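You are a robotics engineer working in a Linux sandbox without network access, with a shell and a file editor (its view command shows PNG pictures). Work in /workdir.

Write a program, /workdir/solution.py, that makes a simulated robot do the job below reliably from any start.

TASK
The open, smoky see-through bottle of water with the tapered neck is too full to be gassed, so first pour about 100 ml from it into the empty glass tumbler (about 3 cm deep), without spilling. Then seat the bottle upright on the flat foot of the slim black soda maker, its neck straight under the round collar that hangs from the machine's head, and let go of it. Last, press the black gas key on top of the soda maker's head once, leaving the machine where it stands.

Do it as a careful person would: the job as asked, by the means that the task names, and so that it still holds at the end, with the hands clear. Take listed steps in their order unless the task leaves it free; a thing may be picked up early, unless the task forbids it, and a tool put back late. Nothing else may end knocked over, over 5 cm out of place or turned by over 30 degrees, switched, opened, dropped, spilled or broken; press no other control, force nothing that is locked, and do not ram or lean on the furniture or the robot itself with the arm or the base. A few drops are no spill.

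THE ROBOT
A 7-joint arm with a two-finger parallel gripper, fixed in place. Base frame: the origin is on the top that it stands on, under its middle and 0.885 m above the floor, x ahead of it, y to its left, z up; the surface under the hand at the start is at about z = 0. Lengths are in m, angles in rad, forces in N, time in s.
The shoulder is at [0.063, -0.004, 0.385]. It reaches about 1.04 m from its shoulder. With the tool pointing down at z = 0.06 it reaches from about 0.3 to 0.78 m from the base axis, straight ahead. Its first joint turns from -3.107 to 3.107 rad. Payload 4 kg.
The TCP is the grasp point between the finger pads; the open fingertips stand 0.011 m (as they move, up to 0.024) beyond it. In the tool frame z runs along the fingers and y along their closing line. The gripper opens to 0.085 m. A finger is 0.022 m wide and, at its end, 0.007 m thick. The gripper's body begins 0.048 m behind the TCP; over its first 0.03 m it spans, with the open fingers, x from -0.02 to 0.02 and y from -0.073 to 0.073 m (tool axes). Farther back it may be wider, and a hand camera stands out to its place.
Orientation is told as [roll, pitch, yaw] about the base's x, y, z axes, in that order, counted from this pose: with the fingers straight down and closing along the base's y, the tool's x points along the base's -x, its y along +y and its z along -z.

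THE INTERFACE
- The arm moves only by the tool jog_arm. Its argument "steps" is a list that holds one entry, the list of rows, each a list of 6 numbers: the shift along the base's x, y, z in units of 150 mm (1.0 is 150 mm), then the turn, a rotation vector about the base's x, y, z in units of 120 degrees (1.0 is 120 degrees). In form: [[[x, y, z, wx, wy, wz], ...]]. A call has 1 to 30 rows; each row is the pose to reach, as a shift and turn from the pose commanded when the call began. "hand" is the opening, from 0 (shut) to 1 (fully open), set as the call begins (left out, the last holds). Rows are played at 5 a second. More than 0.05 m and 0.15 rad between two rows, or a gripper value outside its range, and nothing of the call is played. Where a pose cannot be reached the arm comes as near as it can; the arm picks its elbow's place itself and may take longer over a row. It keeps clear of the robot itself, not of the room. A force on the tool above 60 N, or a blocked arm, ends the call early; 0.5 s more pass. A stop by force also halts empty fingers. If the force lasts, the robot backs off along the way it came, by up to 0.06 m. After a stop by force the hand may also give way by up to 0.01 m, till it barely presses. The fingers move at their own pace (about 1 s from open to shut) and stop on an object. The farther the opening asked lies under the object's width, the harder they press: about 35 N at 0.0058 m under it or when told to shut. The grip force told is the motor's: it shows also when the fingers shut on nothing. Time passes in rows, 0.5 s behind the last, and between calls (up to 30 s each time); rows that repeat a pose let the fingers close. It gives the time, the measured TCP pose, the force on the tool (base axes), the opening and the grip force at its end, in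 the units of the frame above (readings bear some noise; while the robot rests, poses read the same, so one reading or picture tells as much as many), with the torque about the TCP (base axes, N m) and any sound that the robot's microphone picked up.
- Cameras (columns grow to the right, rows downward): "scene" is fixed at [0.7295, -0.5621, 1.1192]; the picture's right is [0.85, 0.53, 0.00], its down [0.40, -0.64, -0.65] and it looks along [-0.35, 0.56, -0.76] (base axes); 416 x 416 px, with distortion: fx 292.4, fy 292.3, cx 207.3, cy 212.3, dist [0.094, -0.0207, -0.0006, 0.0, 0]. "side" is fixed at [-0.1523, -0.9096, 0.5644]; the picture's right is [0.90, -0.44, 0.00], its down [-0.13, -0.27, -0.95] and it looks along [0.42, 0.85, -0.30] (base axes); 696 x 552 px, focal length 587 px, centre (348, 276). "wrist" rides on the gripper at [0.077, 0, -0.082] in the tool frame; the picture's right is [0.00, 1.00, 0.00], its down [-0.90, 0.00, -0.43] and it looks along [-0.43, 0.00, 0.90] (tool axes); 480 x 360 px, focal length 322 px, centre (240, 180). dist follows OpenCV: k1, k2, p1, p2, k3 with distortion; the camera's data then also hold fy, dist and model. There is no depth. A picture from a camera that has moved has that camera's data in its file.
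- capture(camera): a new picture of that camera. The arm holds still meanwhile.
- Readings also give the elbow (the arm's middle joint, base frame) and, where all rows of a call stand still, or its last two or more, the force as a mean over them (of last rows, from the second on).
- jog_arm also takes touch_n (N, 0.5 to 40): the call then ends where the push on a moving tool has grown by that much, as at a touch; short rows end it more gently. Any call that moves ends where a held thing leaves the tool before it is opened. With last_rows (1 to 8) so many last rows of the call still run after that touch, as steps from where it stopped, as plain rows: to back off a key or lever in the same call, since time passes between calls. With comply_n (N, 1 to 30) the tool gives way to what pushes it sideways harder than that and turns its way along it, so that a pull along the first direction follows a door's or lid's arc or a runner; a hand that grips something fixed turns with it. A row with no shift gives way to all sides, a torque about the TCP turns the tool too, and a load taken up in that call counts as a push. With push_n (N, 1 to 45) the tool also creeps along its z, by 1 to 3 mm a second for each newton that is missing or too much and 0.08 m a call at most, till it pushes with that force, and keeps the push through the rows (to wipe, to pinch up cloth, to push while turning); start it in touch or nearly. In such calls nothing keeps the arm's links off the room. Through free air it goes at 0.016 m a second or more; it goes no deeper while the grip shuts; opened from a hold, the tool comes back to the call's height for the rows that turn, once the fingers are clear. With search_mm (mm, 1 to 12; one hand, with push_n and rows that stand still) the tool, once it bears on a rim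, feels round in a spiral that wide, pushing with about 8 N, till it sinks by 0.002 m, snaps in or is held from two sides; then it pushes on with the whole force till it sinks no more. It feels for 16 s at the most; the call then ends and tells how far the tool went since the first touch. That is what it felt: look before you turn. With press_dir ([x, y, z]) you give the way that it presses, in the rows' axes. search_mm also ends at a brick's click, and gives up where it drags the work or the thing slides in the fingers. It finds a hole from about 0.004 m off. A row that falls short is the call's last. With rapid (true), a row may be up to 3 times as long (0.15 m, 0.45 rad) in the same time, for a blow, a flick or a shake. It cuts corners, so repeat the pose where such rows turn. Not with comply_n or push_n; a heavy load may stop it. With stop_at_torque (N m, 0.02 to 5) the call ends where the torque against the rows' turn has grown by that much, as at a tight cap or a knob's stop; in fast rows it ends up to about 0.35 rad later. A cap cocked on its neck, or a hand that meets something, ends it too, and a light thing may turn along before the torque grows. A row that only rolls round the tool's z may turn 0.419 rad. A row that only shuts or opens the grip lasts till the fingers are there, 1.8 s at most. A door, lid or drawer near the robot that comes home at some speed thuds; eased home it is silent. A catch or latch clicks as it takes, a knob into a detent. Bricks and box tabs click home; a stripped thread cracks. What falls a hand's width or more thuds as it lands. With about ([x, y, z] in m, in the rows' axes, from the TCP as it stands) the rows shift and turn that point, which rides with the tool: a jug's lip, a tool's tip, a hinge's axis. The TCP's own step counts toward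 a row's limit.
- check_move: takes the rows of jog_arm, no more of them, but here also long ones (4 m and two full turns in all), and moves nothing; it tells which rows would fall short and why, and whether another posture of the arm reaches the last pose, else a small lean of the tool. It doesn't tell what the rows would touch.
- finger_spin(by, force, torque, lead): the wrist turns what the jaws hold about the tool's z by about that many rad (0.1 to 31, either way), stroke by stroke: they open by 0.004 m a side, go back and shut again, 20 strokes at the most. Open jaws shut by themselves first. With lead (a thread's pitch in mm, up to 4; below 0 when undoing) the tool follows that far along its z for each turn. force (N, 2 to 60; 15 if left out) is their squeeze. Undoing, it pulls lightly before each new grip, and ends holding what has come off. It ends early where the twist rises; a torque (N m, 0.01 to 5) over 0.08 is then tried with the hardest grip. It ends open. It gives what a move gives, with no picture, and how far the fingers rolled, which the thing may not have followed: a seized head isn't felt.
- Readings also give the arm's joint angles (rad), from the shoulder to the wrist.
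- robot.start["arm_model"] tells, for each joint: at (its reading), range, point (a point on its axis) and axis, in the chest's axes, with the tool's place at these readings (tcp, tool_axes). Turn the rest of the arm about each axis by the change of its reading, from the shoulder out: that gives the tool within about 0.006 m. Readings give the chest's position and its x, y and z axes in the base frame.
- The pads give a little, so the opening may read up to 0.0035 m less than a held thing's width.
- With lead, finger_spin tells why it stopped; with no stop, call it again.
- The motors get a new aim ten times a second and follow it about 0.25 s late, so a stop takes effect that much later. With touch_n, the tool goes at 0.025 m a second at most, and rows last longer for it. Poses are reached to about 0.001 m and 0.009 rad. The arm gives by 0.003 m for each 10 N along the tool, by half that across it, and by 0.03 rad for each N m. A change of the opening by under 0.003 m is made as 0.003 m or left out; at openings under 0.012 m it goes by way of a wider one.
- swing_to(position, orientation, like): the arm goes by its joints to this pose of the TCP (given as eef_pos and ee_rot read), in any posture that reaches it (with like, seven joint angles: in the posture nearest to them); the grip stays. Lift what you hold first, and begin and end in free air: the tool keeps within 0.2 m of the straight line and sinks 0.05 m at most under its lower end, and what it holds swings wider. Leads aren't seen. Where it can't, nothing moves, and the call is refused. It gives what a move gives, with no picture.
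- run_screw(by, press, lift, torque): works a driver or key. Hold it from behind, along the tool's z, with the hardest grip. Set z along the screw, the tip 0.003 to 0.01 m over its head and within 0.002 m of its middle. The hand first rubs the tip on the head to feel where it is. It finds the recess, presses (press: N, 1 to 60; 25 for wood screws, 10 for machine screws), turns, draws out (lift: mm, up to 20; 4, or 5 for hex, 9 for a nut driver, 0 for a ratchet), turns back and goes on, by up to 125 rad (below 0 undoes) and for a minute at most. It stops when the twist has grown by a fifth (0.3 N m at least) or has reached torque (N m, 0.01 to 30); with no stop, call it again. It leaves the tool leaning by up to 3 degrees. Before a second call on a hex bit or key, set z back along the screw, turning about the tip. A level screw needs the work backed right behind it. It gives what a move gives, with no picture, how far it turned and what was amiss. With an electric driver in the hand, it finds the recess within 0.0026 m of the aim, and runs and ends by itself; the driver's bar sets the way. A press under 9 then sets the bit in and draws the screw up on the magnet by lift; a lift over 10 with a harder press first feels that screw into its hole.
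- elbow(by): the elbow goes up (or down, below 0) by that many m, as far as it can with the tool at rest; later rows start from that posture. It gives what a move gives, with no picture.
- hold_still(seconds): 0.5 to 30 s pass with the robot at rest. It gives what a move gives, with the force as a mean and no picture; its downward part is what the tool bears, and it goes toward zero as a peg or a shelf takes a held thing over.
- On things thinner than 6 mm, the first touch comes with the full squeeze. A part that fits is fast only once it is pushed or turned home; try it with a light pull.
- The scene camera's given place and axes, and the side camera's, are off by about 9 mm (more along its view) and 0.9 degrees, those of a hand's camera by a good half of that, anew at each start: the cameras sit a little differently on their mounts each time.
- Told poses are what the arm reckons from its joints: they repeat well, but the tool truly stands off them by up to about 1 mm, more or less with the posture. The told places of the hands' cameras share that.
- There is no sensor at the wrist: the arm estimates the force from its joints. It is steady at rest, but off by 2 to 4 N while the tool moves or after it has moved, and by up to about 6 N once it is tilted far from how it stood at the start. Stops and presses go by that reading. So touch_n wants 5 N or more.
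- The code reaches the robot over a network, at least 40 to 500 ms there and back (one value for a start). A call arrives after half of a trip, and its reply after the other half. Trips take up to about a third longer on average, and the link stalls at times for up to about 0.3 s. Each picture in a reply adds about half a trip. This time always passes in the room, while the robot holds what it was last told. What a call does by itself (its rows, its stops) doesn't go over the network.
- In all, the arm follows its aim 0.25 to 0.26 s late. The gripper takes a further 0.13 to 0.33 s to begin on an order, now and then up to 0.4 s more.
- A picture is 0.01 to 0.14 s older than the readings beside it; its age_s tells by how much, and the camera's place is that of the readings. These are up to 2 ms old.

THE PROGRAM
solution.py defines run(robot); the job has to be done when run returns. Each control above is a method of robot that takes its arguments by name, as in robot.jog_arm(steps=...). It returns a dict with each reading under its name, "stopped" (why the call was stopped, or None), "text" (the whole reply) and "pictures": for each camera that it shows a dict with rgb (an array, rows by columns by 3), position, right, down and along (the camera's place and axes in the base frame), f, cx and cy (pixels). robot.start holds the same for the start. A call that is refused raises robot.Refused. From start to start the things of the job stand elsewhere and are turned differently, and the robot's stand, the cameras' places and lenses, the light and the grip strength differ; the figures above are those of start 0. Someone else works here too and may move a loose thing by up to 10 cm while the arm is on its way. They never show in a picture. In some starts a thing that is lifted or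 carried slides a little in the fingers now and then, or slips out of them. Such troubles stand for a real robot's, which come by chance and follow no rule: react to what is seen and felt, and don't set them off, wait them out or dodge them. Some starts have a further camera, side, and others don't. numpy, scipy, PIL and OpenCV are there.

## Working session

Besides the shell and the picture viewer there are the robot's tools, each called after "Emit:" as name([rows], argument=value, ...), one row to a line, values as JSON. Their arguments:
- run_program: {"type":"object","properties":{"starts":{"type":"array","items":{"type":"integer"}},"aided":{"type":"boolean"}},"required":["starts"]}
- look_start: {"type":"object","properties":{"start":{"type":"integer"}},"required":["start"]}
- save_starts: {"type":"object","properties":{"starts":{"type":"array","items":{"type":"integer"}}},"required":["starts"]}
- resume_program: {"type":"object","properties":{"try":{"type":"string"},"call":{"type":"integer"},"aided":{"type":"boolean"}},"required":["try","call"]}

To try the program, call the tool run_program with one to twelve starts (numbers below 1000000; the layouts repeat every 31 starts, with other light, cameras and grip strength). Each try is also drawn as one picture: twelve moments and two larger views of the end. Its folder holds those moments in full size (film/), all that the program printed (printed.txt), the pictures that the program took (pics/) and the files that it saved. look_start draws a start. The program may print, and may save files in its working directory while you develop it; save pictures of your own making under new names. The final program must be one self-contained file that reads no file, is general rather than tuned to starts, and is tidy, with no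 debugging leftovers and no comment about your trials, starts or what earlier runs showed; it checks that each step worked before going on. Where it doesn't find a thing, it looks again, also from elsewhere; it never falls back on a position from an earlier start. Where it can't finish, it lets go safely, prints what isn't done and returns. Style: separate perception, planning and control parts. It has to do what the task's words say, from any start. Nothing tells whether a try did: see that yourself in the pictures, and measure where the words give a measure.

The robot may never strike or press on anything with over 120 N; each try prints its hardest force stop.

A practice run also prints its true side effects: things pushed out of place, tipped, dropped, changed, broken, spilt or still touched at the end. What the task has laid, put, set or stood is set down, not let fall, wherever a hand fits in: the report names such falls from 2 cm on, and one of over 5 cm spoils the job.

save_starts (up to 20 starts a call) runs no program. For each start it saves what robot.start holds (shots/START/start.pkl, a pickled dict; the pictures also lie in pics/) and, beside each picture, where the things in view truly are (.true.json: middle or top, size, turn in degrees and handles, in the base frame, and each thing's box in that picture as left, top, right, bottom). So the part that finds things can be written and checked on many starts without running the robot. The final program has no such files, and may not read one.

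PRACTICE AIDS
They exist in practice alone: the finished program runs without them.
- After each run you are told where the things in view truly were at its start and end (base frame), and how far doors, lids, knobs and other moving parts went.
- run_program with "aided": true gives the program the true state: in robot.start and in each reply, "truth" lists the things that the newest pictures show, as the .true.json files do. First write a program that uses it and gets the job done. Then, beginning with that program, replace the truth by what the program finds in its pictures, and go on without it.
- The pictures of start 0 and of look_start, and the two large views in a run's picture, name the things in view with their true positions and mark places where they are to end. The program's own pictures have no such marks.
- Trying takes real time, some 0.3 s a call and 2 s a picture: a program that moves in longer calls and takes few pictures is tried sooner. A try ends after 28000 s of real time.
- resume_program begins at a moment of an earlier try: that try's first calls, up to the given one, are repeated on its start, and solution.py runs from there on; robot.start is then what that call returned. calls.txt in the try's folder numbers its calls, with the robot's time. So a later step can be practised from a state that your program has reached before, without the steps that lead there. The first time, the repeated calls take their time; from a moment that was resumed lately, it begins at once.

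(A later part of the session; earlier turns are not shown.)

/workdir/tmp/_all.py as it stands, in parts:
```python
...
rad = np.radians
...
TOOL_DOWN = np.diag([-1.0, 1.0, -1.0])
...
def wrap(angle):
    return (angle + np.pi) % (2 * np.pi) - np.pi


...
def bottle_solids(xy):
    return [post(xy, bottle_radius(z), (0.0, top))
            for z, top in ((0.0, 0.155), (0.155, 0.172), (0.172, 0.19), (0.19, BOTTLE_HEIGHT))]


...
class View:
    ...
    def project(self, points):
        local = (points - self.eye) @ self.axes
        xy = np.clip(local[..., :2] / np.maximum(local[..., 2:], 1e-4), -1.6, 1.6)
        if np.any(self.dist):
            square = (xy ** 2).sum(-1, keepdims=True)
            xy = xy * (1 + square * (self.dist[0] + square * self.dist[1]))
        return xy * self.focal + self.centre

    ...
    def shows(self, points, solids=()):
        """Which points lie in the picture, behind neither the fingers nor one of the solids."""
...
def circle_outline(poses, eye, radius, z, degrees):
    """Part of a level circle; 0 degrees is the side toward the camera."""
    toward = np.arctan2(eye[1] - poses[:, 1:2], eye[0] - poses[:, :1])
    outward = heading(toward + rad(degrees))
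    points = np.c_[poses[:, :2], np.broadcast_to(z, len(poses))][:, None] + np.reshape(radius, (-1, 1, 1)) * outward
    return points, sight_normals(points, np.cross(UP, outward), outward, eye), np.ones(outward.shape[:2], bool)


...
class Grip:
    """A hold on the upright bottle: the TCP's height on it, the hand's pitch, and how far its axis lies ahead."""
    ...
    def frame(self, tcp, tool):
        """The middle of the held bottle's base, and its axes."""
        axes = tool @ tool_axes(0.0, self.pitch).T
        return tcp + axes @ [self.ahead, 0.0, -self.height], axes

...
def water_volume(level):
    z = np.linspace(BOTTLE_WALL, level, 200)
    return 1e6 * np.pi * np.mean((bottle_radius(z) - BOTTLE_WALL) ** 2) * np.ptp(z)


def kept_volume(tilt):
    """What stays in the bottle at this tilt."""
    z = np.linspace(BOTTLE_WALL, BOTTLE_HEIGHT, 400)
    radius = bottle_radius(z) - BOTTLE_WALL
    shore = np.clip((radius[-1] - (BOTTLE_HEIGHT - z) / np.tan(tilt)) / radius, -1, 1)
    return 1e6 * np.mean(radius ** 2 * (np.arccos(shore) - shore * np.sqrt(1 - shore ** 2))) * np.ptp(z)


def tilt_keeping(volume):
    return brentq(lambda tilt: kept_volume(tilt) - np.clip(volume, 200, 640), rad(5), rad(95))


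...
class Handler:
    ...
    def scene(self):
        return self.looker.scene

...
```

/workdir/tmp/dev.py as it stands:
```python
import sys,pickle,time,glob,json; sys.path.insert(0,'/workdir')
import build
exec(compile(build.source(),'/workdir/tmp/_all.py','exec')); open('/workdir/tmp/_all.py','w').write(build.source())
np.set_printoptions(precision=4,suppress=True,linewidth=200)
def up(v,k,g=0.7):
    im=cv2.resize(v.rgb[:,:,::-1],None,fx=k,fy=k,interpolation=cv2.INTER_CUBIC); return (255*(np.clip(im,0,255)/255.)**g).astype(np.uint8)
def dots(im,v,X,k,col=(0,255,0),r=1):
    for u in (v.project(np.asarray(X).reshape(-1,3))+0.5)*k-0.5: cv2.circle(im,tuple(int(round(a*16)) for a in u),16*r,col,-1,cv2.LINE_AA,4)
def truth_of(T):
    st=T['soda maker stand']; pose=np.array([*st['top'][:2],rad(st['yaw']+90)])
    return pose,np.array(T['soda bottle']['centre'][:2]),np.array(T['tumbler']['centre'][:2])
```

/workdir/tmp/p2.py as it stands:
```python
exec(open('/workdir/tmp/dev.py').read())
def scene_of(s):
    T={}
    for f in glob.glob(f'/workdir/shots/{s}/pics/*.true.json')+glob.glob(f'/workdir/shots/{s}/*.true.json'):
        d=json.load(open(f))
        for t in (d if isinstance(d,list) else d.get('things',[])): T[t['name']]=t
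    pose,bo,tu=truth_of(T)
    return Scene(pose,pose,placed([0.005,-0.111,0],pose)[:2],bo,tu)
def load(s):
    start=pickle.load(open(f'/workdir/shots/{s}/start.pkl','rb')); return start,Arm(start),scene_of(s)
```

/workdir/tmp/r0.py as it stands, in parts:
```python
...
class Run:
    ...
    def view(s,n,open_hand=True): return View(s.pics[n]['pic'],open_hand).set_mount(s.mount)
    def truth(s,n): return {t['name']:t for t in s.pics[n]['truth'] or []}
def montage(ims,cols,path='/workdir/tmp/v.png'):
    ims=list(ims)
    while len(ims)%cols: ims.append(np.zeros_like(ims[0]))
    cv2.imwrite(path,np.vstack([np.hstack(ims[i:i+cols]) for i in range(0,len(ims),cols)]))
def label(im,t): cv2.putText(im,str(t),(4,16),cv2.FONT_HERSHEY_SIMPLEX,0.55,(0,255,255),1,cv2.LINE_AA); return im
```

```bash
cd /workdir && cat src/c_see.py; ls runs
```

```text
# ---------------------------------------------------------------------------
# Perception
# ---------------------------------------------------------------------------

def sample(image, uv):
    """The image's values at pixel places of any shape."""
    flat = np.clip(np.nan_to_num(uv.reshape(-1, 2)), -9, 9999).astype(np.float32)
    padded = np.vstack([flat, np.zeros((-len(flat) % 1000 or 1000, 2), np.float32)]).reshape(-1, 1000, 2)
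    values = cv2.remap(image, padded, None, cv2.INTER_LINEAR, borderMode=cv2.BORDER_REPLICATE)
    return values.ravel()[:len(flat)].reshape(uv.shape[:-1])


def blur(image, sigma):
    return cv2.GaussianBlur(np.asarray(image, np.float32), (0, 0), sigma)


class View:
    """A picture with its camera; `mount` corrects the camera's told place and axes."""

    def __init__(self, picture, open_hand=True):
        self.rgb = blur(picture["rgb"], 0.6)
        self.grey = self.rgb.mean(2) + 8.0
        self.told_eye = np.array(picture["position"], float)
        self.told_axes = turn(rotvec_of(np.column_stack([picture[k] for k in ("right", "down", "along")])))
        self.focal = np.array([picture["f"], picture.get("fy", picture["f"])])
        self.centre = np.array([picture["cx"], picture["cy"]]) - 0.5
        self.dist = picture.get("dist", np.zeros(5))
        self.clear = np.zeros(self.grey.shape, np.float32)
        self.clear[3:-3, 3:-3] = 1
        if open_hand:
            height, width = self.grey.shape
            self.clear[int(0.6 * height):, :int(0.32 * width)] = 0
            self.clear[int(0.6 * height):, int(0.68 * width):] = 0
        self.logs = {}
        self.set_mount(np.zeros(6))

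    def set_mount(self, mount):
        self.eye = self.told_eye + self.told_axes @ mount[:3]
        self.axes = self.told_axes @ turn(mount[3:])
        return self

    def relative_to(self, origin, axes):
        """The same view in another frame."""
        other = copy.copy(self)
        other.eye, other.axes = (self.eye - origin) @ axes, axes.T @ self.axes
        return other

    def log_colours(self, sigma):
        if sigma not in self.logs:
            self.logs[sigma] = cv2.split(np.log(blur(self.rgb, sigma) + 8.0))
        return self.logs[sigma]

    def project(self, points):
        local = (points - self.eye) @ self.axes
        xy = np.clip(local[..., :2] / np.maximum(local[..., 2:], 1e-4), -1.6, 1.6)
        if np.any(self.dist):
            square = (xy ** 2).sum(-1, keepdims=True)
            xy = xy * (1 + square * (self.dist[0] + square * self.dist[1]))
        return xy * self.focal + self.centre

    def on_plane(self, uv, z=0.0):
        """Where pixels of a camera without distortion lie on a level plane."""
        rays = np.c_[(uv - self.centre) / self.focal, np.ones(len(uv))] @ self.axes.T
        return self.eye + rays * (z - self.eye[2]) / rays[:, 2:]

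    def shows(self, points, solids=()):
        """Which points lie in the picture, behind neither the fingers nor one of the solids."""
        shown = (sample(self.clear, self.project(points)) > 0.99) & ((points - self.eye) @ self.axes[:, 2] > 0.02)
        if len(solids) and shown.any():
            share = np.linspace(0.02, 0.98, 50)[:, None, None]
            shown[shown] = (distance_to(solids, self.eye + share * (points[shown] - self.eye)) > 0.003).all(0)
        return shown


def table_grid(step, z=0.0):
    """Points of a level plane over all that the arm can reach, rows along y."""
    x, y = np.meshgrid(np.arange(-0.7, 1.25, step), np.arange(-1.15, 1.15, step))
    return np.dstack([x, y, np.full(x.shape, z)])


def match_edges(view, points, normals, reach, line=False, image=None):
    """Looks across an outline for steps from dark to light, or for a thin dark line.

    Gives the pixel found for each point, the outline's normal there and the contrast.
    """
    uv = view.project(points)
    across = unit(view.project(points + 1e-4 * normals) - uv)
    along = across[:, ::-1] * [1, -1]
    steps = np.arange(-reach - 2, reach + 2.1, 0.5)
    spots = uv[:, None] + steps[:, None] * across[:, None]
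    image = view.grey if image is None else image
    profile = sum(sample(image, spots + side * along[:, None]) for side in (-1, 0, 1)) / 3
    if line:
        response = np.minimum(profile[:, :-8], profile[:, 8:]) - profile[:, 4:-4]
        response = ndimage.gaussian_filter1d(response, 1.0, axis=1)
    else:
        response = profile[:, 6:-2] - profile[:, 2:-6]
    steps, rows = steps[4:-4], np.arange(len(uv))
    best = np.clip((response * np.exp(-0.5 * (steps / reach) ** 2)).argmax(1), 1, len(steps) - 2)
    before, peak, after = (response[rows, best + k] for k in (-1, 0, 1))
    shift = steps[best] + 0.5 * np.clip(0.5 * (before - after) / np.minimum(before - 2 * peak + after, -1e-6), -1, 1)
    contrast = np.where(peak >= 0.9 * np.maximum(before, after), peak / profile[rows, best + 4], 0.0)
    return uv + shift[:, None] * across, across, contrast


# Outlines. Each takes poses (n, 2 or 3) and the camera's place, and gives points
# (n, m, 3), their outward normals and which of them are on the outline from there.

def sight_normals(points, tangents, outward, eye):
    normals = unit(np.cross(tangents, points - eye))
    return normals * np.sign((normals * outward).sum(-1, keepdims=True))


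def circle_outline(poses, eye, radius, z, degrees):
    """Part of a level circle; 0 degrees is the side toward the camera."""
    toward = np.arctan2(eye[1] - poses[:, 1:2], eye[0] - poses[:, :1])
    outward = heading(toward + rad(degrees))
    points = np.c_[poses[:, :2], np.broadcast_to(z, len(poses))][:, None] + np.reshape(radius, (-1, 1, 1)) * outward
    return points, sight_normals(points, np.cross(UP, outward), outward, eye), np.ones(outward.shape[:2], bool)


def side_outline(poses, eye, z, radius, slope):
    """The two flanks of an upright round thing."""
    z, radius, slope = (np.tile(v, 2) for v in np.broadcast_arrays(z, radius, slope))
    dx, dy = eye[0] - poses[:, :1], eye[1] - poses[:, 1:2]
    cosine = (radius + slope * (eye[2] - z)) / np.hypot(dx, dy)
    outward = heading(np.arctan2(dy, dx) + np.repeat([1, -1], len(z) // 2) * np.arccos(np.clip(cosine, -1, 1)))
    points = np.c_[poses[:, :2], np.zeros(len(poses))][:, None] + radius[:, None] * outward + z[:, None] * UP
    return points, unit(outward - slope[:, None] * UP), np.abs(cosine) < 0.9


def box_outline(poses, eye, x, y, z, rounding, sides, count=10):
    """The level edges of a rounded box that bound it in the picture, on the named sides."""
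    points, tangents, outward = [], [], []
    share = np.linspace(0.08, 0.92, count)
    local_eye = (eye - on_table(poses[0])) @ turn(poses[0, 2] * UP)
    for side in sides:
        axis, sign = {"front": (0, -1), "back": (0, 1), "right": (1, -1), "left": (1, 1)}[side]
        face, span = (x, y)[axis][(sign + 1) // 2], (y, x)[axis]
        edge = np.empty((count, 3))
        edge[:, axis], edge[:, 1 - axis] = face - sign * rounding, span[0] + share * np.ptp(span)
        edge[:, 2] = z[0] + rounding if sign * (local_eye[axis] - face) > 0 else z[1] - rounding
        points.append(edge)
        tangents.append(np.tile(np.eye(3)[1 - axis], (count, 1)))
        outward.append(np.tile(sign * np.eye(3)[axis], (count, 1)))
    spin = turn(poses[:, 2:] * UP).transpose(0, 2, 1)
    points = np.vstack(points) @ spin + np.c_[poses[:, :2], np.zeros(len(poses))][:, None]
    normals = sight_normals(points, np.vstack(tangents) @ spin, np.vstack(outward) @ spin, eye)
    return points + rounding * normals, normals, np.ones(points.shape[:2], bool)


def joined(*outlines):
    return tuple(np.concatenate(parts, 1) for parts in zip(*outlines))


def bottle_outline(poses, eye):
    """Low down, the water's edge shows more than the faint wall around it."""
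    z = np.r_[np.linspace(0.01, 0.13, 10), np.linspace(0.144, 0.184, 5), np.linspace(0.196, 0.217, 4)]
    radius = bottle_radius(z) - np.interp(z, [0.0, 0.13, 0.2], [BOTTLE_WALL, 0.0007, 0.0003])
    return joined(side_outline(poses, eye, z, radius, bottle_slope(z)),
                  circle_outline(poses, eye, BODY_RADIUS - BOTTLE_WALL, BOTTLE_WALL, np.linspace(-60, 60, 7)),
                  circle_outline(poses, eye, NECK_RADIUS, BOTTLE_HEIGHT, np.linspace(125, 235, 5)))


def tumbler_outline(poses, eye):
    """The rim, a thin dark line; from low down and far off only its two ends show."""
    degrees = np.arange(0, 360, 6)
    points, normals, _ = circle_outline(poses, eye, RIM_RADIUS, TUMBLER_HEIGHT - 0.001, degrees)
    plain = (unit(eye - points)[..., 2] > 0.55) | (np.linalg.norm(eye - points, axis=-1) < 0.17)
    return points, normals, plain | (np.abs(np.sin(rad(degrees))) > 0.6)


def canister_outline(poses, eye):
    return joined(side_outline(poses, eye, np.linspace(0.01, 0.19, 10), CANISTER_RADIUS - 0.0005, 0.0),
                  circle_outline(poses, eye, CANISTER_RADIUS, 0.0, np.linspace(-60, 60, 9)),
                  circle_outline(poses, eye, CANISTER_RADIUS + 0.0005, CANISTER_HEIGHT, np.linspace(120, 240, 9)))


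def soda_maker_outline(poses, eye):
    return joined(box_outline(poses, eye, (-0.0595, 0.04), (-0.049, 0.049), (0.0, FOOT_TOP), 0.005,
                              ("front", "left", "right"), 14),
                  box_outline(poses, eye, (-0.025, 0.07), (-0.0286, 0.0286), (0.29, 0.335), 0.008, ("left", "right")))


def outline_scores(views, outline, poses, width, solids=()):
    """How much darker than its surroundings the thing would be at each of the poses, from 0 to 1."""
    total, count = np.zeros(len(poses)), np.zeros(len(poses))
    for view in views:
        light = np.log(blur(view.grey, 1.0))
        for part in np.array_split(np.arange(len(poses)), len(poses) // 4000 + 1):
            points, normals, used = outline(poses[part], view.eye)
            used &= view.shows(points, solids)
            step = (sample(light, view.project(points + width * normals))
                    - sample(light, view.project(points - width * normals)))
            total[part] += (np.clip(step / 0.5, -1, 1) * used).sum(1)
            count[part] += used.sum(1)
    return total / (count + 0.4 * points.shape[1])


def fit_outline(views, outline, pose, solids=(), line=False, reaches=(10, 5, 3, 2)):
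    """Refines a pose on the edges in the views. Also gives the share of the outline that was found."""
    start, spread = np.array(pose, float), np.array([0.02, 0.02, 0.1])[:len(pose)]
    pose = start

    def misses(guess):
        gaps = [((view.project(outline(guess[None], view.eye)[0][0, used]) - found) * across).sum(1)
                for view, used, found, across in matches]
        return np.concatenate(gaps + [0.3 * (guess - start) / spread])

    for reach in reaches:
        matches, expected = [], 0
        for view in views:
            points, normals, used = (part[0] for part in outline(pose[None], view.eye))
            used = np.flatnonzero(used & view.shows(points, solids))
            if len(used):
                found, across, contrast = match_edges(view, points[used], normals[used], reach, line)
                good = contrast > 0.05
                matches.append((view, used[good], found[good], across[good]))
                expected += len(used)
        fit = least_squares(misses, pose, loss="cauchy", f_scale=max(0.5, reach / 5), x_scale=spread)
        pose = fit.x
    return pose, (np.abs(fit.fun[:-len(pose)]) < 1.2).sum() / max(expected, 15)


# The hand camera's mount.

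FINGER_EDGES = [((-0.006, 0.0427, 0.0105), (0.004, 0.0427, 0.0105), (0, -1, 0)),
                ((-0.011, 0.0427, -0.018), (-0.011, 0.0427, 0.002), (0, -1, 0)),
                ((0.0095, 0.0435, 0.0075), (0.0095, 0.0475, 0.0075), (1, 0, 1))]


def finger_view(pictures):
    """The mean of the pictures, in which only the open fingers stay sharp, as a view in the tool's frame."""
    axes = turn([0.0, -CAMERA_DIP, 0.0]) @ turn([0.0, 0.0, np.pi / 2])
    view = View(dict(pictures[0], rgb=np.mean([picture["rgb"] for picture in pictures], 0),
                     position=CAMERA_PLACE, right=axes[:, 0], down=axes[:, 1], along=axes[:, 2]))
    view.grey = np.maximum(view.rgb[..., 0] - view.rgb[..., 2], 0) + 20
    points, normals = [], []
    for mirror in ([1, 1, 1], [1, -1, 1]):
        for a, b, outward in np.array(FINGER_EDGES) * mirror:
            points.append(np.linspace(a, b, 6))
            normals.append(sight_normals(points[-1], b - a, outward, view.eye))
    return view, np.vstack(points), np.vstack(normals)


def table_picture(view, grid):
    """The table's grain as seen from straight above, and where the view shows it."""
    uv = view.project(grid)
    wooden = (view.rgb[..., 0] - view.rgb[..., 2] > 0.4 * view.grey) & (view.grey > 60)
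    shown = view.shows(grid) & (sample(np.float32(wooden), uv) > 0.5) & (np.linalg.norm(grid - view.eye, axis=2) < 1)
    light = sample(np.log(view.grey), uv)
    grain = np.clip(128 + 600 * (blur(light, 0.8) - blur(light, 6)), 0, 255)
    return np.uint8(grain), cv2.erode(np.uint8(shown), np.ones((15, 15)))


def table_tracks(views, gate, levels, step=0.002):
    """Pixels that show the same spot of the table in two views."""
    grid = table_grid(step)
    pictures, tracks = [table_picture(view, grid) for view in views], []
    flow = dict(winSize=(21, 21), maxLevel=levels)
    for (one, (a, shown_a)), (other, (b, shown_b)) in itertools.combinations(zip(views, pictures), 2):
        both = shown_a & shown_b
        spots = cv2.goodFeaturesToTrack(a, 40, 0.08, 10, mask=both, blockSize=9) if both.sum() > 500 else None
        if spots is None:
            continue
        there, found, _ = cv2.calcOpticalFlowPyrLK(a, b, spots, None, **flow)
        back, found_back, _ = cv2.calcOpticalFlowPyrLK(b, a, there, None, **flow)
        good = ((found & found_back > 0) & (np.linalg.norm(back - spots, axis=2) < 0.3)
                & (np.linalg.norm(there - spots, axis=2) < gate))[:, 0]
        if good.sum() > 3:
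            places = [grid[0, 0] + step * np.c_[uv[good, 0], np.zeros(good.sum())] for uv in (spots, there)]
            tracks.append((one, one.project(places[0]), other, other.project(places[1])))
    return tracks


def calibrate_mount(pictures, mount=None):
    """How the hand's camera truly sits, from the table's grain and the open fingers' edges."""
    views = [View(picture) for picture in pictures]
    fingers, points, normals = finger_view(pictures)
    spread = np.repeat([0.005, 0.008], 3)

    def misses(guess):
        for view in views + [fingers]:
            view.set_mount(guess)
        gaps = [(one.on_plane(a) - other.on_plane(b))[:, :2].ravel() / 0.0008 for one, a, other, b in tracks]
        edges = ((fingers.project(points) - found) * across).sum(1) * (contrast > 0.15) / (0.25 * reach)
        return np.concatenate(gaps + [edges, guess / spread])

    stages = [(14, 2, 40), (4, 1, 10), (2, 0, 3)] if mount is None else [(3, 0, 5), (2, 0, 3)]
    mount = np.zeros(6) if mount is None else mount
    for gate, levels, reach in stages:
        for view in views + [fingers]:
            view.set_mount(mount)
        tracks = table_tracks(views, gate, levels)
        found, across, contrast = match_edges(fingers, points, normals, reach)
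        for loss in ("soft_l1", "cauchy"):
            mount = least_squares(misses, mount, loss=loss, x_scale=spread).x
    return mount


002_start0
003_start0
004_start9
005_start0
005_start11
005_start14
005_start2
005_start3
005_start5
005_start6
005_start8
006_start0
007_start0
007_start1
007_start2
007_start3
007_start5
007_start6
008_start0
009_start0
009_start16
009_start7
009_start9
010_start0
010_start16
011_start1
011_start2
011_start3
011_start5
011_start8
011_start9
```

```bash
cd /workdir && python tmp/B.py '011_start3' '011_start2'; grep -n -E "water_level|pour_out|tilt " runs/011_start3/log.txt | cut -c1-200; cat tmp/r0.py tmp/r1.py
```

```text
== 011_start3  end  188.3 
    62.9 > pour_out [0.2251, 0.3592, 0.015, 2.618] 1.4731 
    92.1 . #44 rows 4 {'touch_n': 8.0} tcp [0.2266, 0.358, 0.0912] F [-0.1, -1.0, -1.6] op 0.0727 STOP stopped in row 4: the force on the tool changed by as much as was asked; the commanded pos
    98.0 > seat 
    161.8 > press_key 
    184.0 . #92 rows 17 {'touch_n': 26.0} tcp [0.5006, 0.5512, 0.3663] F [-1.9, -4.2, 16.7] op 0.0000 gf 20 HEARD click
   levels [0.1168, 0.0963] poured [83] grasps 2 swings 22 bottle err max 1.3 held min 0.56 seat off 3.2 maker err 0.6
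== 011_start2  end  271.5 
     72.2  #34 shift [2.6 1. ] -2.3deg 0.80 
     81.3  #40 shift [-1.5 -1.5] -3.3deg 0.83 
     87.0  #44 shift [-0.5 -5.4] -4.5deg 0.74 
    87.0 ! check_grip Setback the bottle slid in the fingers
    131.8 > pour_out [0.4549, -0.1037, 0.015, 1.1781] 1.4762 
    137.1  #69 shift [-0.5  4.8] 2.0deg 0.33 ERR [0.2 0.6 5.2] 1deg
    155.0  #75 shift [ 0.2 12.2] -2.1deg 0.34 ERR [-0.9 -0.2 17.8] -1deg
    161.9 . #77 rows 5 {'touch_n': 8.0} tcp [0.4538, -0.1067, 0.0833] F [-1.0, -1.3, -0.7] op 0.0737 STOP stopped in row 3: the force on the tool changed by as much as was asked; the commanded 
    168.4 > seat 
    218.3  #108 shift [ 1.1 -6.2] -1.9deg 0.83 
    244.6 > press_key 
    267.0 . #132 rows 17 {'touch_n': 26.0} tcp [0.3138, 0.6424, 0.3656] F [-1.0, -6.3, 17.2] op 0.0000 gf 15 HEARD click
   levels [0.1168, 0.0895] poured [111] grasps 3 swings 29 bottle err max 2.0 held min 0.33 seat off 6.1 maker err 0.9
31:  33.9            < water_level   = 0.1168 cpu 0.0
32:  33.9            < water_level   = 0.1168 cpu 0.0
57:  48.5              < water_level   = 0.1165 cpu 0.0
67:  53.5              < water_level   = 0.1180 cpu 0.0
79:  55.0          < water_level   = 0.1180 cpu 0.0
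95:  62.9    > pour_out  [0.2251, 0.3592, 0.015, 2.618] 1.4731 
96:  62.9      > tilt  [0.2251, 0.3592, 0.015, 2.618] 0.9774 
103:  68.0      > tilt  [0.2251, 0.3592, 0.015, 2.618] 1.3160 spin=0.3000
105:  71.2      > tilt  [0.2251, 0.3592, 0.015, 2.618] 1.4609 spin=0.0600
107:  75.6      > tilt  [0.2251, 0.3592, 0.015, 2.618] 1.4731 spin=0.0300
110:  82.9      > tilt  [0.2251, 0.3592, 0.015, 2.618] 0.9774 
117:  85.3      > tilt  [0.2251, 0.3592, 0.015, 2.618] 0.0000 
129:  98.0        < water_level   = 0.0963 cpu 0.0
130:  98.0        < water_level   = 0.0963 cpu 0.0
157: 114.9              < water_level   = 0.0963 cpu 0.0
167: 120.0              < water_level   = 0.0965 cpu 0.0
179: 121.5          < water_level   = 0.0965 cpu 0.0
242: 161.8        < water_level   = 0.0965 cpu 0.0
exec(open('/workdir/tmp/p2.py').read())
class Run:
    def __init__(s,name):
        s.start,s.D,s.mount,sc=pickle.load(open(glob.glob(f'/workdir/runs/{name}/data.pkl')[0],'rb')); s.scene=Scene(**sc)
        s.pics={n:d for k,n,d in s.D if k=='pic'}; s.calls={n:d for k,n,d in s.D if k=='call'}
    def view(s,n,open_hand=True): return View(s.pics[n]['pic'],open_hand).set_mount(s.mount)
    def truth(s,n): return {t['name']:t for t in s.pics[n]['truth'] or []}
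def montage(ims,cols,path='/workdir/tmp/v.png'):
    ims=list(ims)
    while len(ims)%cols: ims.append(np.zeros_like(ims[0]))
    cv2.imwrite(path,np.vstack([np.hstack(ims[i:i+cols]) for i in range(0,len(ims),cols)]))
def label(im,t): cv2.putText(im,str(t),(4,16),cv2.FONT_HERSHEY_SIMPLEX,0.55,(0,255,255),1,cv2.LINE_AA); return im
exec(open('/workdir/tmp/r0.py').read())
ims=[]
for a in sys.argv[2:]:
    run,n=a.split(':'); R=Run(run); n=int(n); ims.append(label(up(R.view(n),1,0.55),a))
montage(ims,int(sys.argv[1]))
```

```bash
cd /workdir && sed -n 84,130p runs/011_start3/log.txt | cut -c1-230; ls runs/011_start3 runs/011_start3/film; python - <<'E'
exec(open('/workdir/tmp/r0.py').read())
R=Run('011_start3')
for n in sorted(R.pics):
    if 30<n<50: print(n,R.truth(n).get('soda bottle'),R.truth(n).get('tumbler'))
E
```

```text
  60.6          . #32 picture wrist  soda bottle [0.216, 0.43, 0.125] 1 tumbler [0.14, 0.276, 0.046] 
  60.6          < find_held  0.0830 0.1180  = ([-0.0006, 0.0002, 0.001, 0.0027, -0.0052], 0.8826) cpu 0.5
  60.6          < rim_missing  [0.1403, 0.2743] [0.2166, 0.4278, 0.0141] <(3, 3)>  = False cpu 0.0
  60.6        < held_shift  Grip(0.0830 13.0 0.0030)  = [-0.0006, 0.0002, 0.001, 0.0027, -0.0052] cpu 0.6
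  60.6      < check_grip  0.0080  = False cpu 0.6
  62.9      . #33 rows 5  tcp [0.2274, 0.3582, 0.0986] F [-2.3, -0.1, -3.1] op 0.0727  gf 30 
  62.9          . #34 picture wrist  soda bottle [0.224, 0.36, 0.127]  tumbler [0.14, 0.276, 0.046] 
  62.9          < find_held  0.0830 0.1180  = ([-0.0003, -0.0003, 0.0004, -0.0057, 0.0048], 0.7644) cpu 0.7
  62.9          < rim_missing  [0.1403, 0.2743] [0.2247, 0.3601, 0.0156] <(3, 3)>  = False cpu 0.0
  62.9        < held_shift  Grip(0.0830 13.0 0.0030)  = [-0.0003, -0.0003, 0.0004, -0.0057, 0.0048] cpu 0.7
  62.9      < check_grip  0.0080  = False cpu 0.7
  62.9    > pour_out  [0.2251, 0.3592, 0.015, 2.618] 1.4731 
  62.9      > tilt  [0.2251, 0.3592, 0.015, 2.618] 0.9774 
  68.0        . #35 rows 18  tcp [0.2281, 0.3576, 0.0935] F [-1.8, -1.7, -3.9] op 0.0724  gf 30 
  68.0          . #36 picture wrist  soda bottle [0.21, 0.344, 0.107] 55 tumbler [0.14, 0.276, 0.046] 
  68.0          < find_held  0.0830 None  = ([-0.0004, -0.0003, -0.0008, -0.0308, -0.0078], 0.5558) cpu 0.6
  68.0          < rim_missing  [0.1403, 0.2743] [0.2742, 0.408, 0.0462] <(3, 3)>  = False cpu 0.0
  68.0        < held_shift  Grip(0.0830 13.0 0.0030)  = [-0.0004, -0.0003, -0.0008, -0.0308, -0.0078] cpu 0.6
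  68.0      < check_grip  0.0280  = False cpu 0.6
  68.0      > tilt  [0.2251, 0.3592, 0.015, 2.618] 1.3160 spin=0.3000
  71.2        . #37 rows 9  tcp [0.2381, 0.3678, 0.1097] F [-0.4, -1.2, -4.7] op 0.0724  gf 30 
  71.2      > tilt  [0.2251, 0.3592, 0.015, 2.618] 1.4609 spin=0.0600
  75.6        . #38 rows 19  tcp [0.2385, 0.3687, 0.1227] F [-0.3, -1.3, -4.2] op 0.0724  gf 30 
  75.6      > tilt  [0.2251, 0.3592, 0.015, 2.618] 1.4731 spin=0.0300
  77.2        . #39 rows 5  tcp [0.239, 0.368, 0.1236] F [-0.5, -0.9, -3.6] op 0.0724  gf 29 
  82.9      . #40  {'seconds': 5.0} tcp [0.239, 0.3681, 0.1235] F [-0.5, -0.9, -3.1] op 0.0724  gf 30 
  82.9      > tilt  [0.2251, 0.3592, 0.015, 2.618] 0.9774 
  85.3        . #41 rows 9  tcp [0.2279, 0.3581, 0.0932] F [0.4, -1.1, -3.5] op 0.0724  gf 30 
  85.3          . #42 picture wrist  soda bottle [0.21, 0.345, 0.107] 55 tumbler [0.14, 0.276, 0.046] 
  85.3          < find_held  0.0830 None  = ([0.0009, -0.0004, -0.0008, -0.0422, -0.0069], 0.5554) cpu 0.7
  85.3          < rim_missing  [0.1403, 0.2743] [0.2745, 0.4084, 0.0463] <(3, 3)>  = False cpu 0.0
  85.3        < held_shift  Grip(0.0830 13.0 0.0030)  = [0.0009, -0.0004, -0.0008, -0.0422, -0.0069] cpu 0.7
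  85.3      < check_grip  inf  = False cpu 0.7
  85.3      > tilt  [0.2251, 0.3592, 0.015, 2.618] 0.0000 
  90.3        . #43 rows 18  tcp [0.2271, 0.3576, 0.0976] F [-0.9, -1.4, -1.5] op 0.0727  gf 30 
  90.3    > set_down  
  90.3      > lower  
  92.1        . #44 rows 4 {'touch_n': 8.0} tcp [0.2266, 0.358, 0.0912] F [-0.1, -1.0, -1.6] op 0.0727 STOP stopped in row 4: the force on the tool changed by as much as was asked; the commanded pos gf 30 
  93.6        . #45 rows 10 {'touch_n': 6.0} tcp [0.2268, 0.3581, 0.0911] F [-0.4, -1.0, -1.2] op 0.0727 STOP stopped in row 4: the force on the tool changed by as much as was asked; the commanded pos gf 30 
  94.8      . #46 rows 1 {'hand': 1.0} tcp [0.2269, 0.3582, 0.0911] F [-0.2, -0.7, 2.0] op 0.0853  gf 0 
  98.0      . #47 rows 13  tcp [0.3224, 0.3031, 0.0828] F [-1.2, -0.6, 3.2] op 0.0853  gf 0 
  98.0    > look_ahead  
  98.0      . #48 picture wrist  soda bottle [0.219, 0.361, 0.111]  tumbler [0.14, 0.276, 0.046] 
  98.0          < fit_outline bottle_outline [0.21, 0.3593]  = ([0.2183, 0.3609], 0.9655) cpu 0.0
  98.0        < search_near bottle_outline [0.224, 0.3593] 0.0210  = ([0.2183, 0.3609], 0.9655) cpu 0.0
  98.0        < water_level   = 0.0963 cpu 0.0
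  98.0        < water_level   = 0.0963 cpu 0.0
runs/011_start3:
calls.txt
data.pkl
film
film.png
log.txt
pics
printed.txt
solution.py

runs/011_start3/film:
00_0s.png
01_14s.png
02_37s.png
03_49s.png
04_60s.png
05_76s.png
06_98s.png
07_112s.png
08_127s.png
09_145s.png
10_171s.png
11_188s.png
32 {'name': 'soda bottle', 'centre': [0.216, 0.43, 0.125], 'size': [0.076, 0.074, 0.222], 'yaw': -72.0, 'tilt': 1, 'foot_top_z': [0.013, 0.237]} {'name': 'tumbler', 'centre': [0.14, 0.276, 0.046], 'size': [0.08, 0.078, 0.092], 'yaw': -116.0, 'tilt': 0, 'foot_top_z': [0.0, 0.092]}
34 {'name': 'soda bottle', 'centre': [0.224, 0.36, 0.127], 'size': [0.076, 0.074, 0.222], 'yaw': -56.0, 'tilt': 0, 'foot_top_z': [0.016, 0.238]} {'name': 'tumbler', 'centre': [0.14, 0.276, 0.046], 'size': [0.08, 0.078, 0.092], 'yaw': -116.0, 'tilt': 0, 'foot_top_z': [0.0, 0.092]}
36 {'name': 'soda bottle', 'centre': [0.21, 0.344, 0.107], 'size': [0.076, 0.074, 0.222], 'yaw': -50.0, 'tilt': 55, 'foot_top_z': [0.007, 0.207]} {'name': 'tumbler', 'centre': [0.14, 0.276, 0.046], 'size': [0.08, 0.078, 0.092], 'yaw': -116.0, 'tilt': 0, 'foot_top_z': [0.0, 0.092]}
42 {'name': 'soda bottle', 'centre': [0.21, 0.345, 0.107], 'size': [0.076, 0.074, 0.222], 'yaw': -51.0, 'tilt': 55, 'foot_top_z': [0.007, 0.207]} {'name': 'tumbler', 'centre': [0.14, 0.276, 0.046], 'size': [0.08, 0.078, 0.092], 'yaw': -116.0, 'tilt': 0, 'foot_top_z': [0.0, 0.092]}
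48 {'name': 'soda bottle', 'centre': [0.219, 0.361, 0.111], 'size': [0.076, 0.074, 0.222], 'yaw': -53.0, 'tilt': 0, 'foot_top_z': [0.0, 0.222]} {'name': 'tumbler', 'centre': [0.14, 0.276, 0.046], 'size': [0.08, 0.078, 0.092], 'yaw': -116.0, 'tilt': 0, 'foot_top_z': [0.0, 0.092]}
```

```bash
cd /workdir && cat > tmp/w1.py <<'E'
exec(open('/workdir/tmp/r0.py').read())
import re,os
print([round(kept_volume(rad(t))) for t in range(76,90)])
for pat in sys.argv[1:]:
  for d in sorted(glob.glob('/workdir/runs/'+pat)):
    name=os.path.basename(d); R=Run(name); L=open(d+'/log.txt').read().split('\n')
    lv=[];phase=0;before=[];after=[];fits=[];tl=None;side=None;gf=None
    for line in L:
        m=re.search(r'> pour_out +\[(.*)\] ([0-9.]+)',line)
        if m:
            place=np.array(eval(m.group(1))); tl=float(m.group(2)); phase=1
            v=R.scene.tumbler-place[:2]; side=np.degrees(wrap(np.arctan2(v[1],v[0])-place[3])); fits=[last]
        m=re.search(r'#(\d+) .*seconds.*gf (\d+)',line)
        if m:
            c=R.calls[int(m.group(1))]; ax=Rotation.from_euler('xyz',c['ee_rot']).as_matrix()@TOOL_DOWN; gf=m.group(2)
            b,a=Grip(0.083,gp,0.003).frame(np.array(c['eef_pos']),ax); meas=np.degrees(np.arccos(a[2,2])); phase=2; tq=c['torque']
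        m=re.search(r'held_shift +Grip\(\S+ (\S+) ',line)
        if m and phase<2: gp=rad(float(m.group(1)))
        m=re.search(r'< water_level += ([0-9.]+)',line)
        if m: (before if phase<2 else after).append(float(m.group(1)))
        m=re.search(r'< find_held +([0-9.]+) (\S+) += \(\[(.*)\], ([-0-9.]+)\)',line)
        if m:
            last=np.round(np.degrees(eval(m.group(3))[3:]),1).tolist()
            if m.group(2)=='None': fits.append(last)
    if tl and after:
        print(name,'side %4.0f'%side,'gf',gf,'lv %.4f(%.4f) -> %.4f(%.4f)'%(before[-1],np.ptp(before),after[-1],np.ptp(after)),'poured %.0f'%(water_volume(before[-1])-water_volume(after[-1])),'cmd %.2f meas %.2f head %.2f'%(np.degrees(tl),meas,meas-np.degrees(tilt_keeping(water_volume(after[-1])))),fits)
E
python tmp/w1.py '009*' '010*' '011*' 2>&1 | tail -20
```

```text
[535, 514, 490, 465, 438, 411, 382, 354, 325, 296, 267, 239, 210, 183]
Traceback (most recent call last):
  File "/workdir/tmp/w1.py", line 12, in <module>
    v=R.scene.tumbler-place[:2]; side=np.degrees(wrap(np.arctan2(v[1],v[0])-place[3])); fits=[last]
                                                                                              ^^^^
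NameError: name 'last' is not defined. Did you mean: 'list'?
```

```bash
cd /workdir && sed -i 's/tl=None;side=None;gf=None/tl=None;side=None;gf=None;last=None;gp=rad(13)/' tmp/w1.py && python tmp/w1.py '009*' '010*' '011*' 2>&1 | tail -20
```

```text
[535, 514, 490, 465, 438, 411, 382, 354, 325, 296, 267, 239, 210, 183]
010_start0 side   75 gf 34 lv 0.1175(0.0003) -> 0.0945(0.0002) poured 94 cmd 84.22 meas 84.11 head 1.91 [[-0.5, 0.1], [-0.5, -0.2], [-0.3, -0.0]]
010_start16 side  -60 gf 39 lv 0.1173(0.0005) -> 0.0945(0.0000) poured 93 cmd 84.26 meas 84.14 head 1.94 [[-1.6, 0.1], [-1.4, 0.0], [-1.5, 0.1]]
011_start1 side   75 gf 22 lv 0.1185(0.0005) -> 0.0910(0.0005) poured 112 cmd 84.33 meas 84.05 head 1.35 [[-0.0, -0.2], [-1.1, -0.1], [-0.4, 0.2]]
011_start2 side   75 gf 24 lv 0.1168(0.0002) -> 0.0898(0.0003) poured 110 cmd 84.58 meas 84.62 head 1.75 [[-0.8, 0.1], [2.0, 0.2], [-2.1, -0.3]]
011_start3 side   75 gf 30 lv 0.1180(0.0015) -> 0.0965(0.0002) poured 88 cmd 84.40 meas 84.45 head 2.53 [[-0.3, 0.3], [-1.8, -0.4], [-2.4, -0.4]]
011_start5 side  -75 gf 41 lv 0.1180(0.0015) -> 0.0893(0.0002) poured 117 cmd 84.40 meas 84.70 head 1.77 [[-2.3, -0.1], [-1.4, 0.2], [-1.6, 0.4]]
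011_start8 side  -30 gf 26 lv 0.1188(0.0018) -> 0.0918(0.0000) poured 110 cmd 84.29 meas 84.11 head 1.52 [[-1.4, -0.5], [-0.3, -0.2], [-0.4, 0.0]]
011_start9 side  -45 gf 27 lv 0.1175(0.0007) -> 0.0910(0.0000) poured 108 cmd 84.47 meas 84.28 head 1.59 [[0.1, 0.3], [-0.8, 0.1], [0.2, 0.2]]
```

```bash
cd /workdir && cat tmp/p2.py | head -30; cat > tmp/w2.py <<'E'
exec(open('/workdir/tmp/r0.py').read())
ims=[]
for name in sys.argv[1:]:
    R=Run(name); L=open(f'/workdir/runs/{name}/log.txt').read()
    import re
    n0=int(re.findall(r'#(\d+) .*seconds',L)[-1])
    best=None
    for n in sorted(R.pics):
        if n<=n0: continue
        v=R.view(n); T=R.truth(n).get('tumbler')
        if not T: continue
        c=np.array(T['centre']); pts=c[:2][None]
        ring=circle_outline(pts,v.eye,0.04,0.02,np.arange(0,360,30))[0][0]
        sh=v.shows(ring).mean(); d=np.linalg.norm(v.eye-c)
        B=R.truth(n).get('soda bottle'); hid=0
        if B: hid=1-v.shows(ring,bottle_solids(B['centre'][:2])).mean()
        s=sh-d-hid
        if best is None or s>best[0]: best=(s,n,c)
    _,n,c=best; v=R.view(n); uv=v.project(c); d=np.linalg.norm(v.eye-c); half=int(0.07*322/d); k=200/half
    im=np.clip(255*(np.asarray(R.pics[n]['pic']['rgb'])/255.)**0.6,0,255).astype(np.uint8)[...,::-1]
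    M=np.array([[k,0,200-k*uv[0]],[0,k,200-k*uv[1]]]); im=cv2.warpAffine(im,M,(400,400),flags=cv2.INTER_CUBIC)
    for z,col in ((0.0,(255,255,255)),(0.02,(0,0,255)),(0.03,(0,255,0)),(0.04,(255,0,0))):
        p=v.project(circle_outline(c[None,:2],v.eye,0.037,z,np.arange(0,360,20))[0][0])
        for q in p: cv2.circle(im,tuple(np.int32(np.rint(M@np.r_[q,1]))),1,col,-1)
    ims.append(label(im,f'{name} {n}'))
montage(ims,3)
E
python tmp/w2.py 011_start3 011_start5 011_start2 010_start0 011_start1 011_start9
```

```text
exec(open('/workdir/tmp/dev.py').read())
def scene_of(s):
    T={}
    for f in glob.glob(f'/workdir/shots/{s}/pics/*.true.json')+glob.glob(f'/workdir/shots/{s}/*.true.json'):
        d=json.load(open(f))
        for t in (d if isinstance(d,list) else d.get('things',[])): T[t['name']]=t
    pose,bo,tu=truth_of(T)
    return Scene(pose,pose,placed([0.005,-0.111,0],pose)[:2],bo,tu)
def load(s):
    start=pickle.load(open(f'/workdir/shots/{s}/start.pkl','rb')); return start,Arm(start),scene_of(s)
```

View /workdir/tmp/v.png

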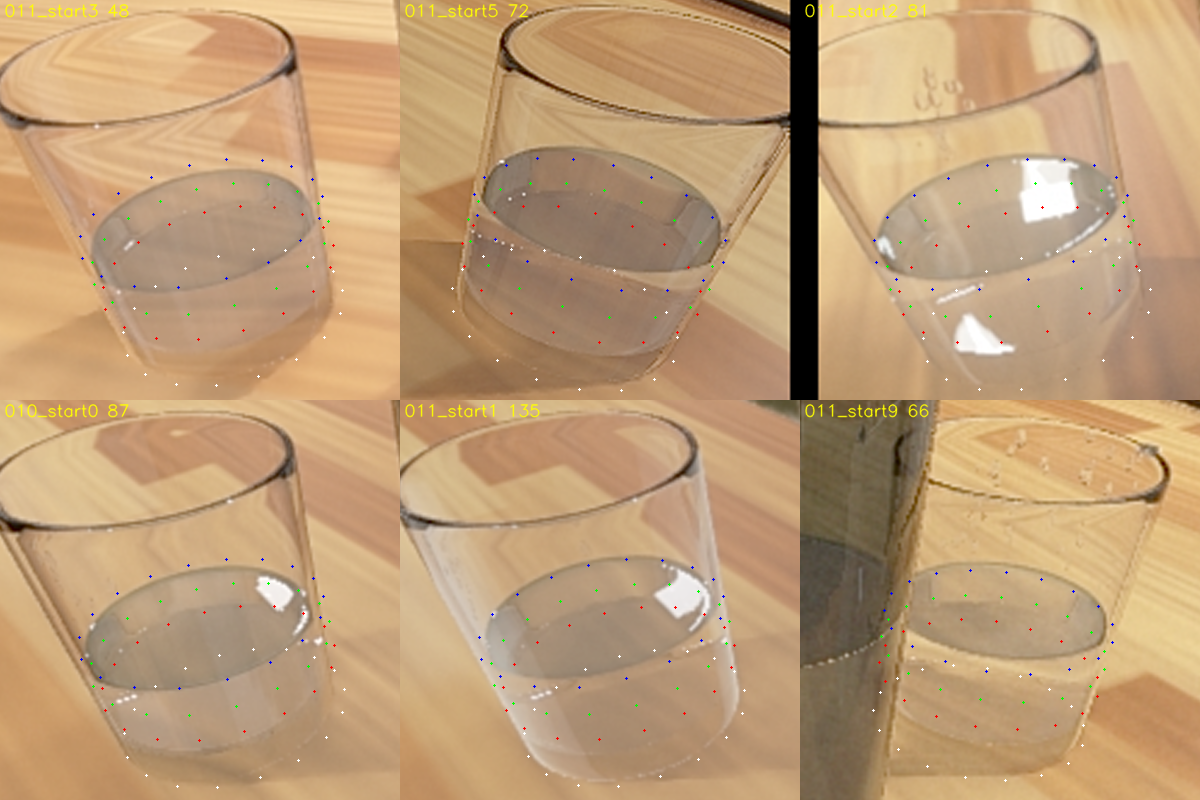

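```bash
cd /workdir && grep -h -E "find_held +[0-9.]+ None" runs/01[01]*/log.txt | cut -c1-140; python tmp/r1.py 2 011_start2:69 011_start2:75 011_start3:36 011_start3:42; cat tmp/ed.py
```

```text
 138.6          < find_held  0.0830 None  = ([0.0011, -0.0006, 0.0002, -0.0085, -0.0039], 0.4484) cpu 0.5
 155.3          < find_held  0.0830 None  = ([0.0005, -0.0005, 0.0002, -0.0061, -0.0004], 0.4460) cpu 0.7
 152.0          < find_held  0.0830 None  = ([-0.0001, 0.0007, -0.0001, -0.0239, 0.0007], 0.4990) cpu 0.6
 170.7          < find_held  0.0830 None  = ([-0.0001, 0.0005, 0.0004, -0.0264, 0.0023], 0.5039) cpu 0.6
 255.0          < find_held  0.0830 None  = ([-0.0005, 0.0001, -0.0024, -0.0185, -0.0015], 0.3959) cpu 0.7
 274.2          < find_held  0.0830 None  = ([-0.0006, 0.0003, 0.0015, -0.0067, 0.0042], 0.4094) cpu 0.6
 137.1          < find_held  0.0830 None  = ([-0.0005, 0.0006, 0.0048, 0.0355, 0.0037], 0.3307) cpu 0.7
 155.0          < find_held  0.0782 None  = ([0.0002, -0.0006, 0.0122, -0.0369, -0.0054], 0.3477) cpu 0.7
  68.0          < find_held  0.0830 None  = ([-0.0004, -0.0003, -0.0008, -0.0308, -0.0078], 0.5558) cpu 0.6
  85.3          < find_held  0.0830 None  = ([0.0009, -0.0004, -0.0008, -0.0422, -0.0069], 0.5554) cpu 0.7
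 132.7          < find_held  0.0830 None  = ([-0.0008, 0.0008, -0.0002, -0.0246, 0.0041], 0.5160) cpu 0.7
 151.4          < find_held  0.0830 None  = ([-0.0008, 0.0009, 0.0002, -0.0279, 0.0077], 0.5153) cpu 0.7
 116.0          < find_held  0.0830 None  = ([0.0003, 0.0004, 0.0011, -0.0046, -0.0043], 0.6621) cpu 0.7
 134.8          < find_held  0.0830 None  = ([0.0004, 0.0007, 0.0012, -0.0069, 0.0007], 0.6385) cpu 0.7
 108.1          < find_held  0.0830 None  = ([-0.0008, 0.0012, 0.0008, -0.0138, 0.0017], 0.5927) cpu 0.6
 125.8          < find_held  0.0830 None  = ([-0.0013, 0.0009, 0.0012, 0.0031, 0.003], 0.6174) cpu 0.7
def sub(path,a,b):
    path=path if path.startswith('/') else '/workdir/src/'+path
    s=open(path).read(); assert s.count(a)==1,(path,a,s.count(a)); open(path,'w').write(s.replace(a,b))
```

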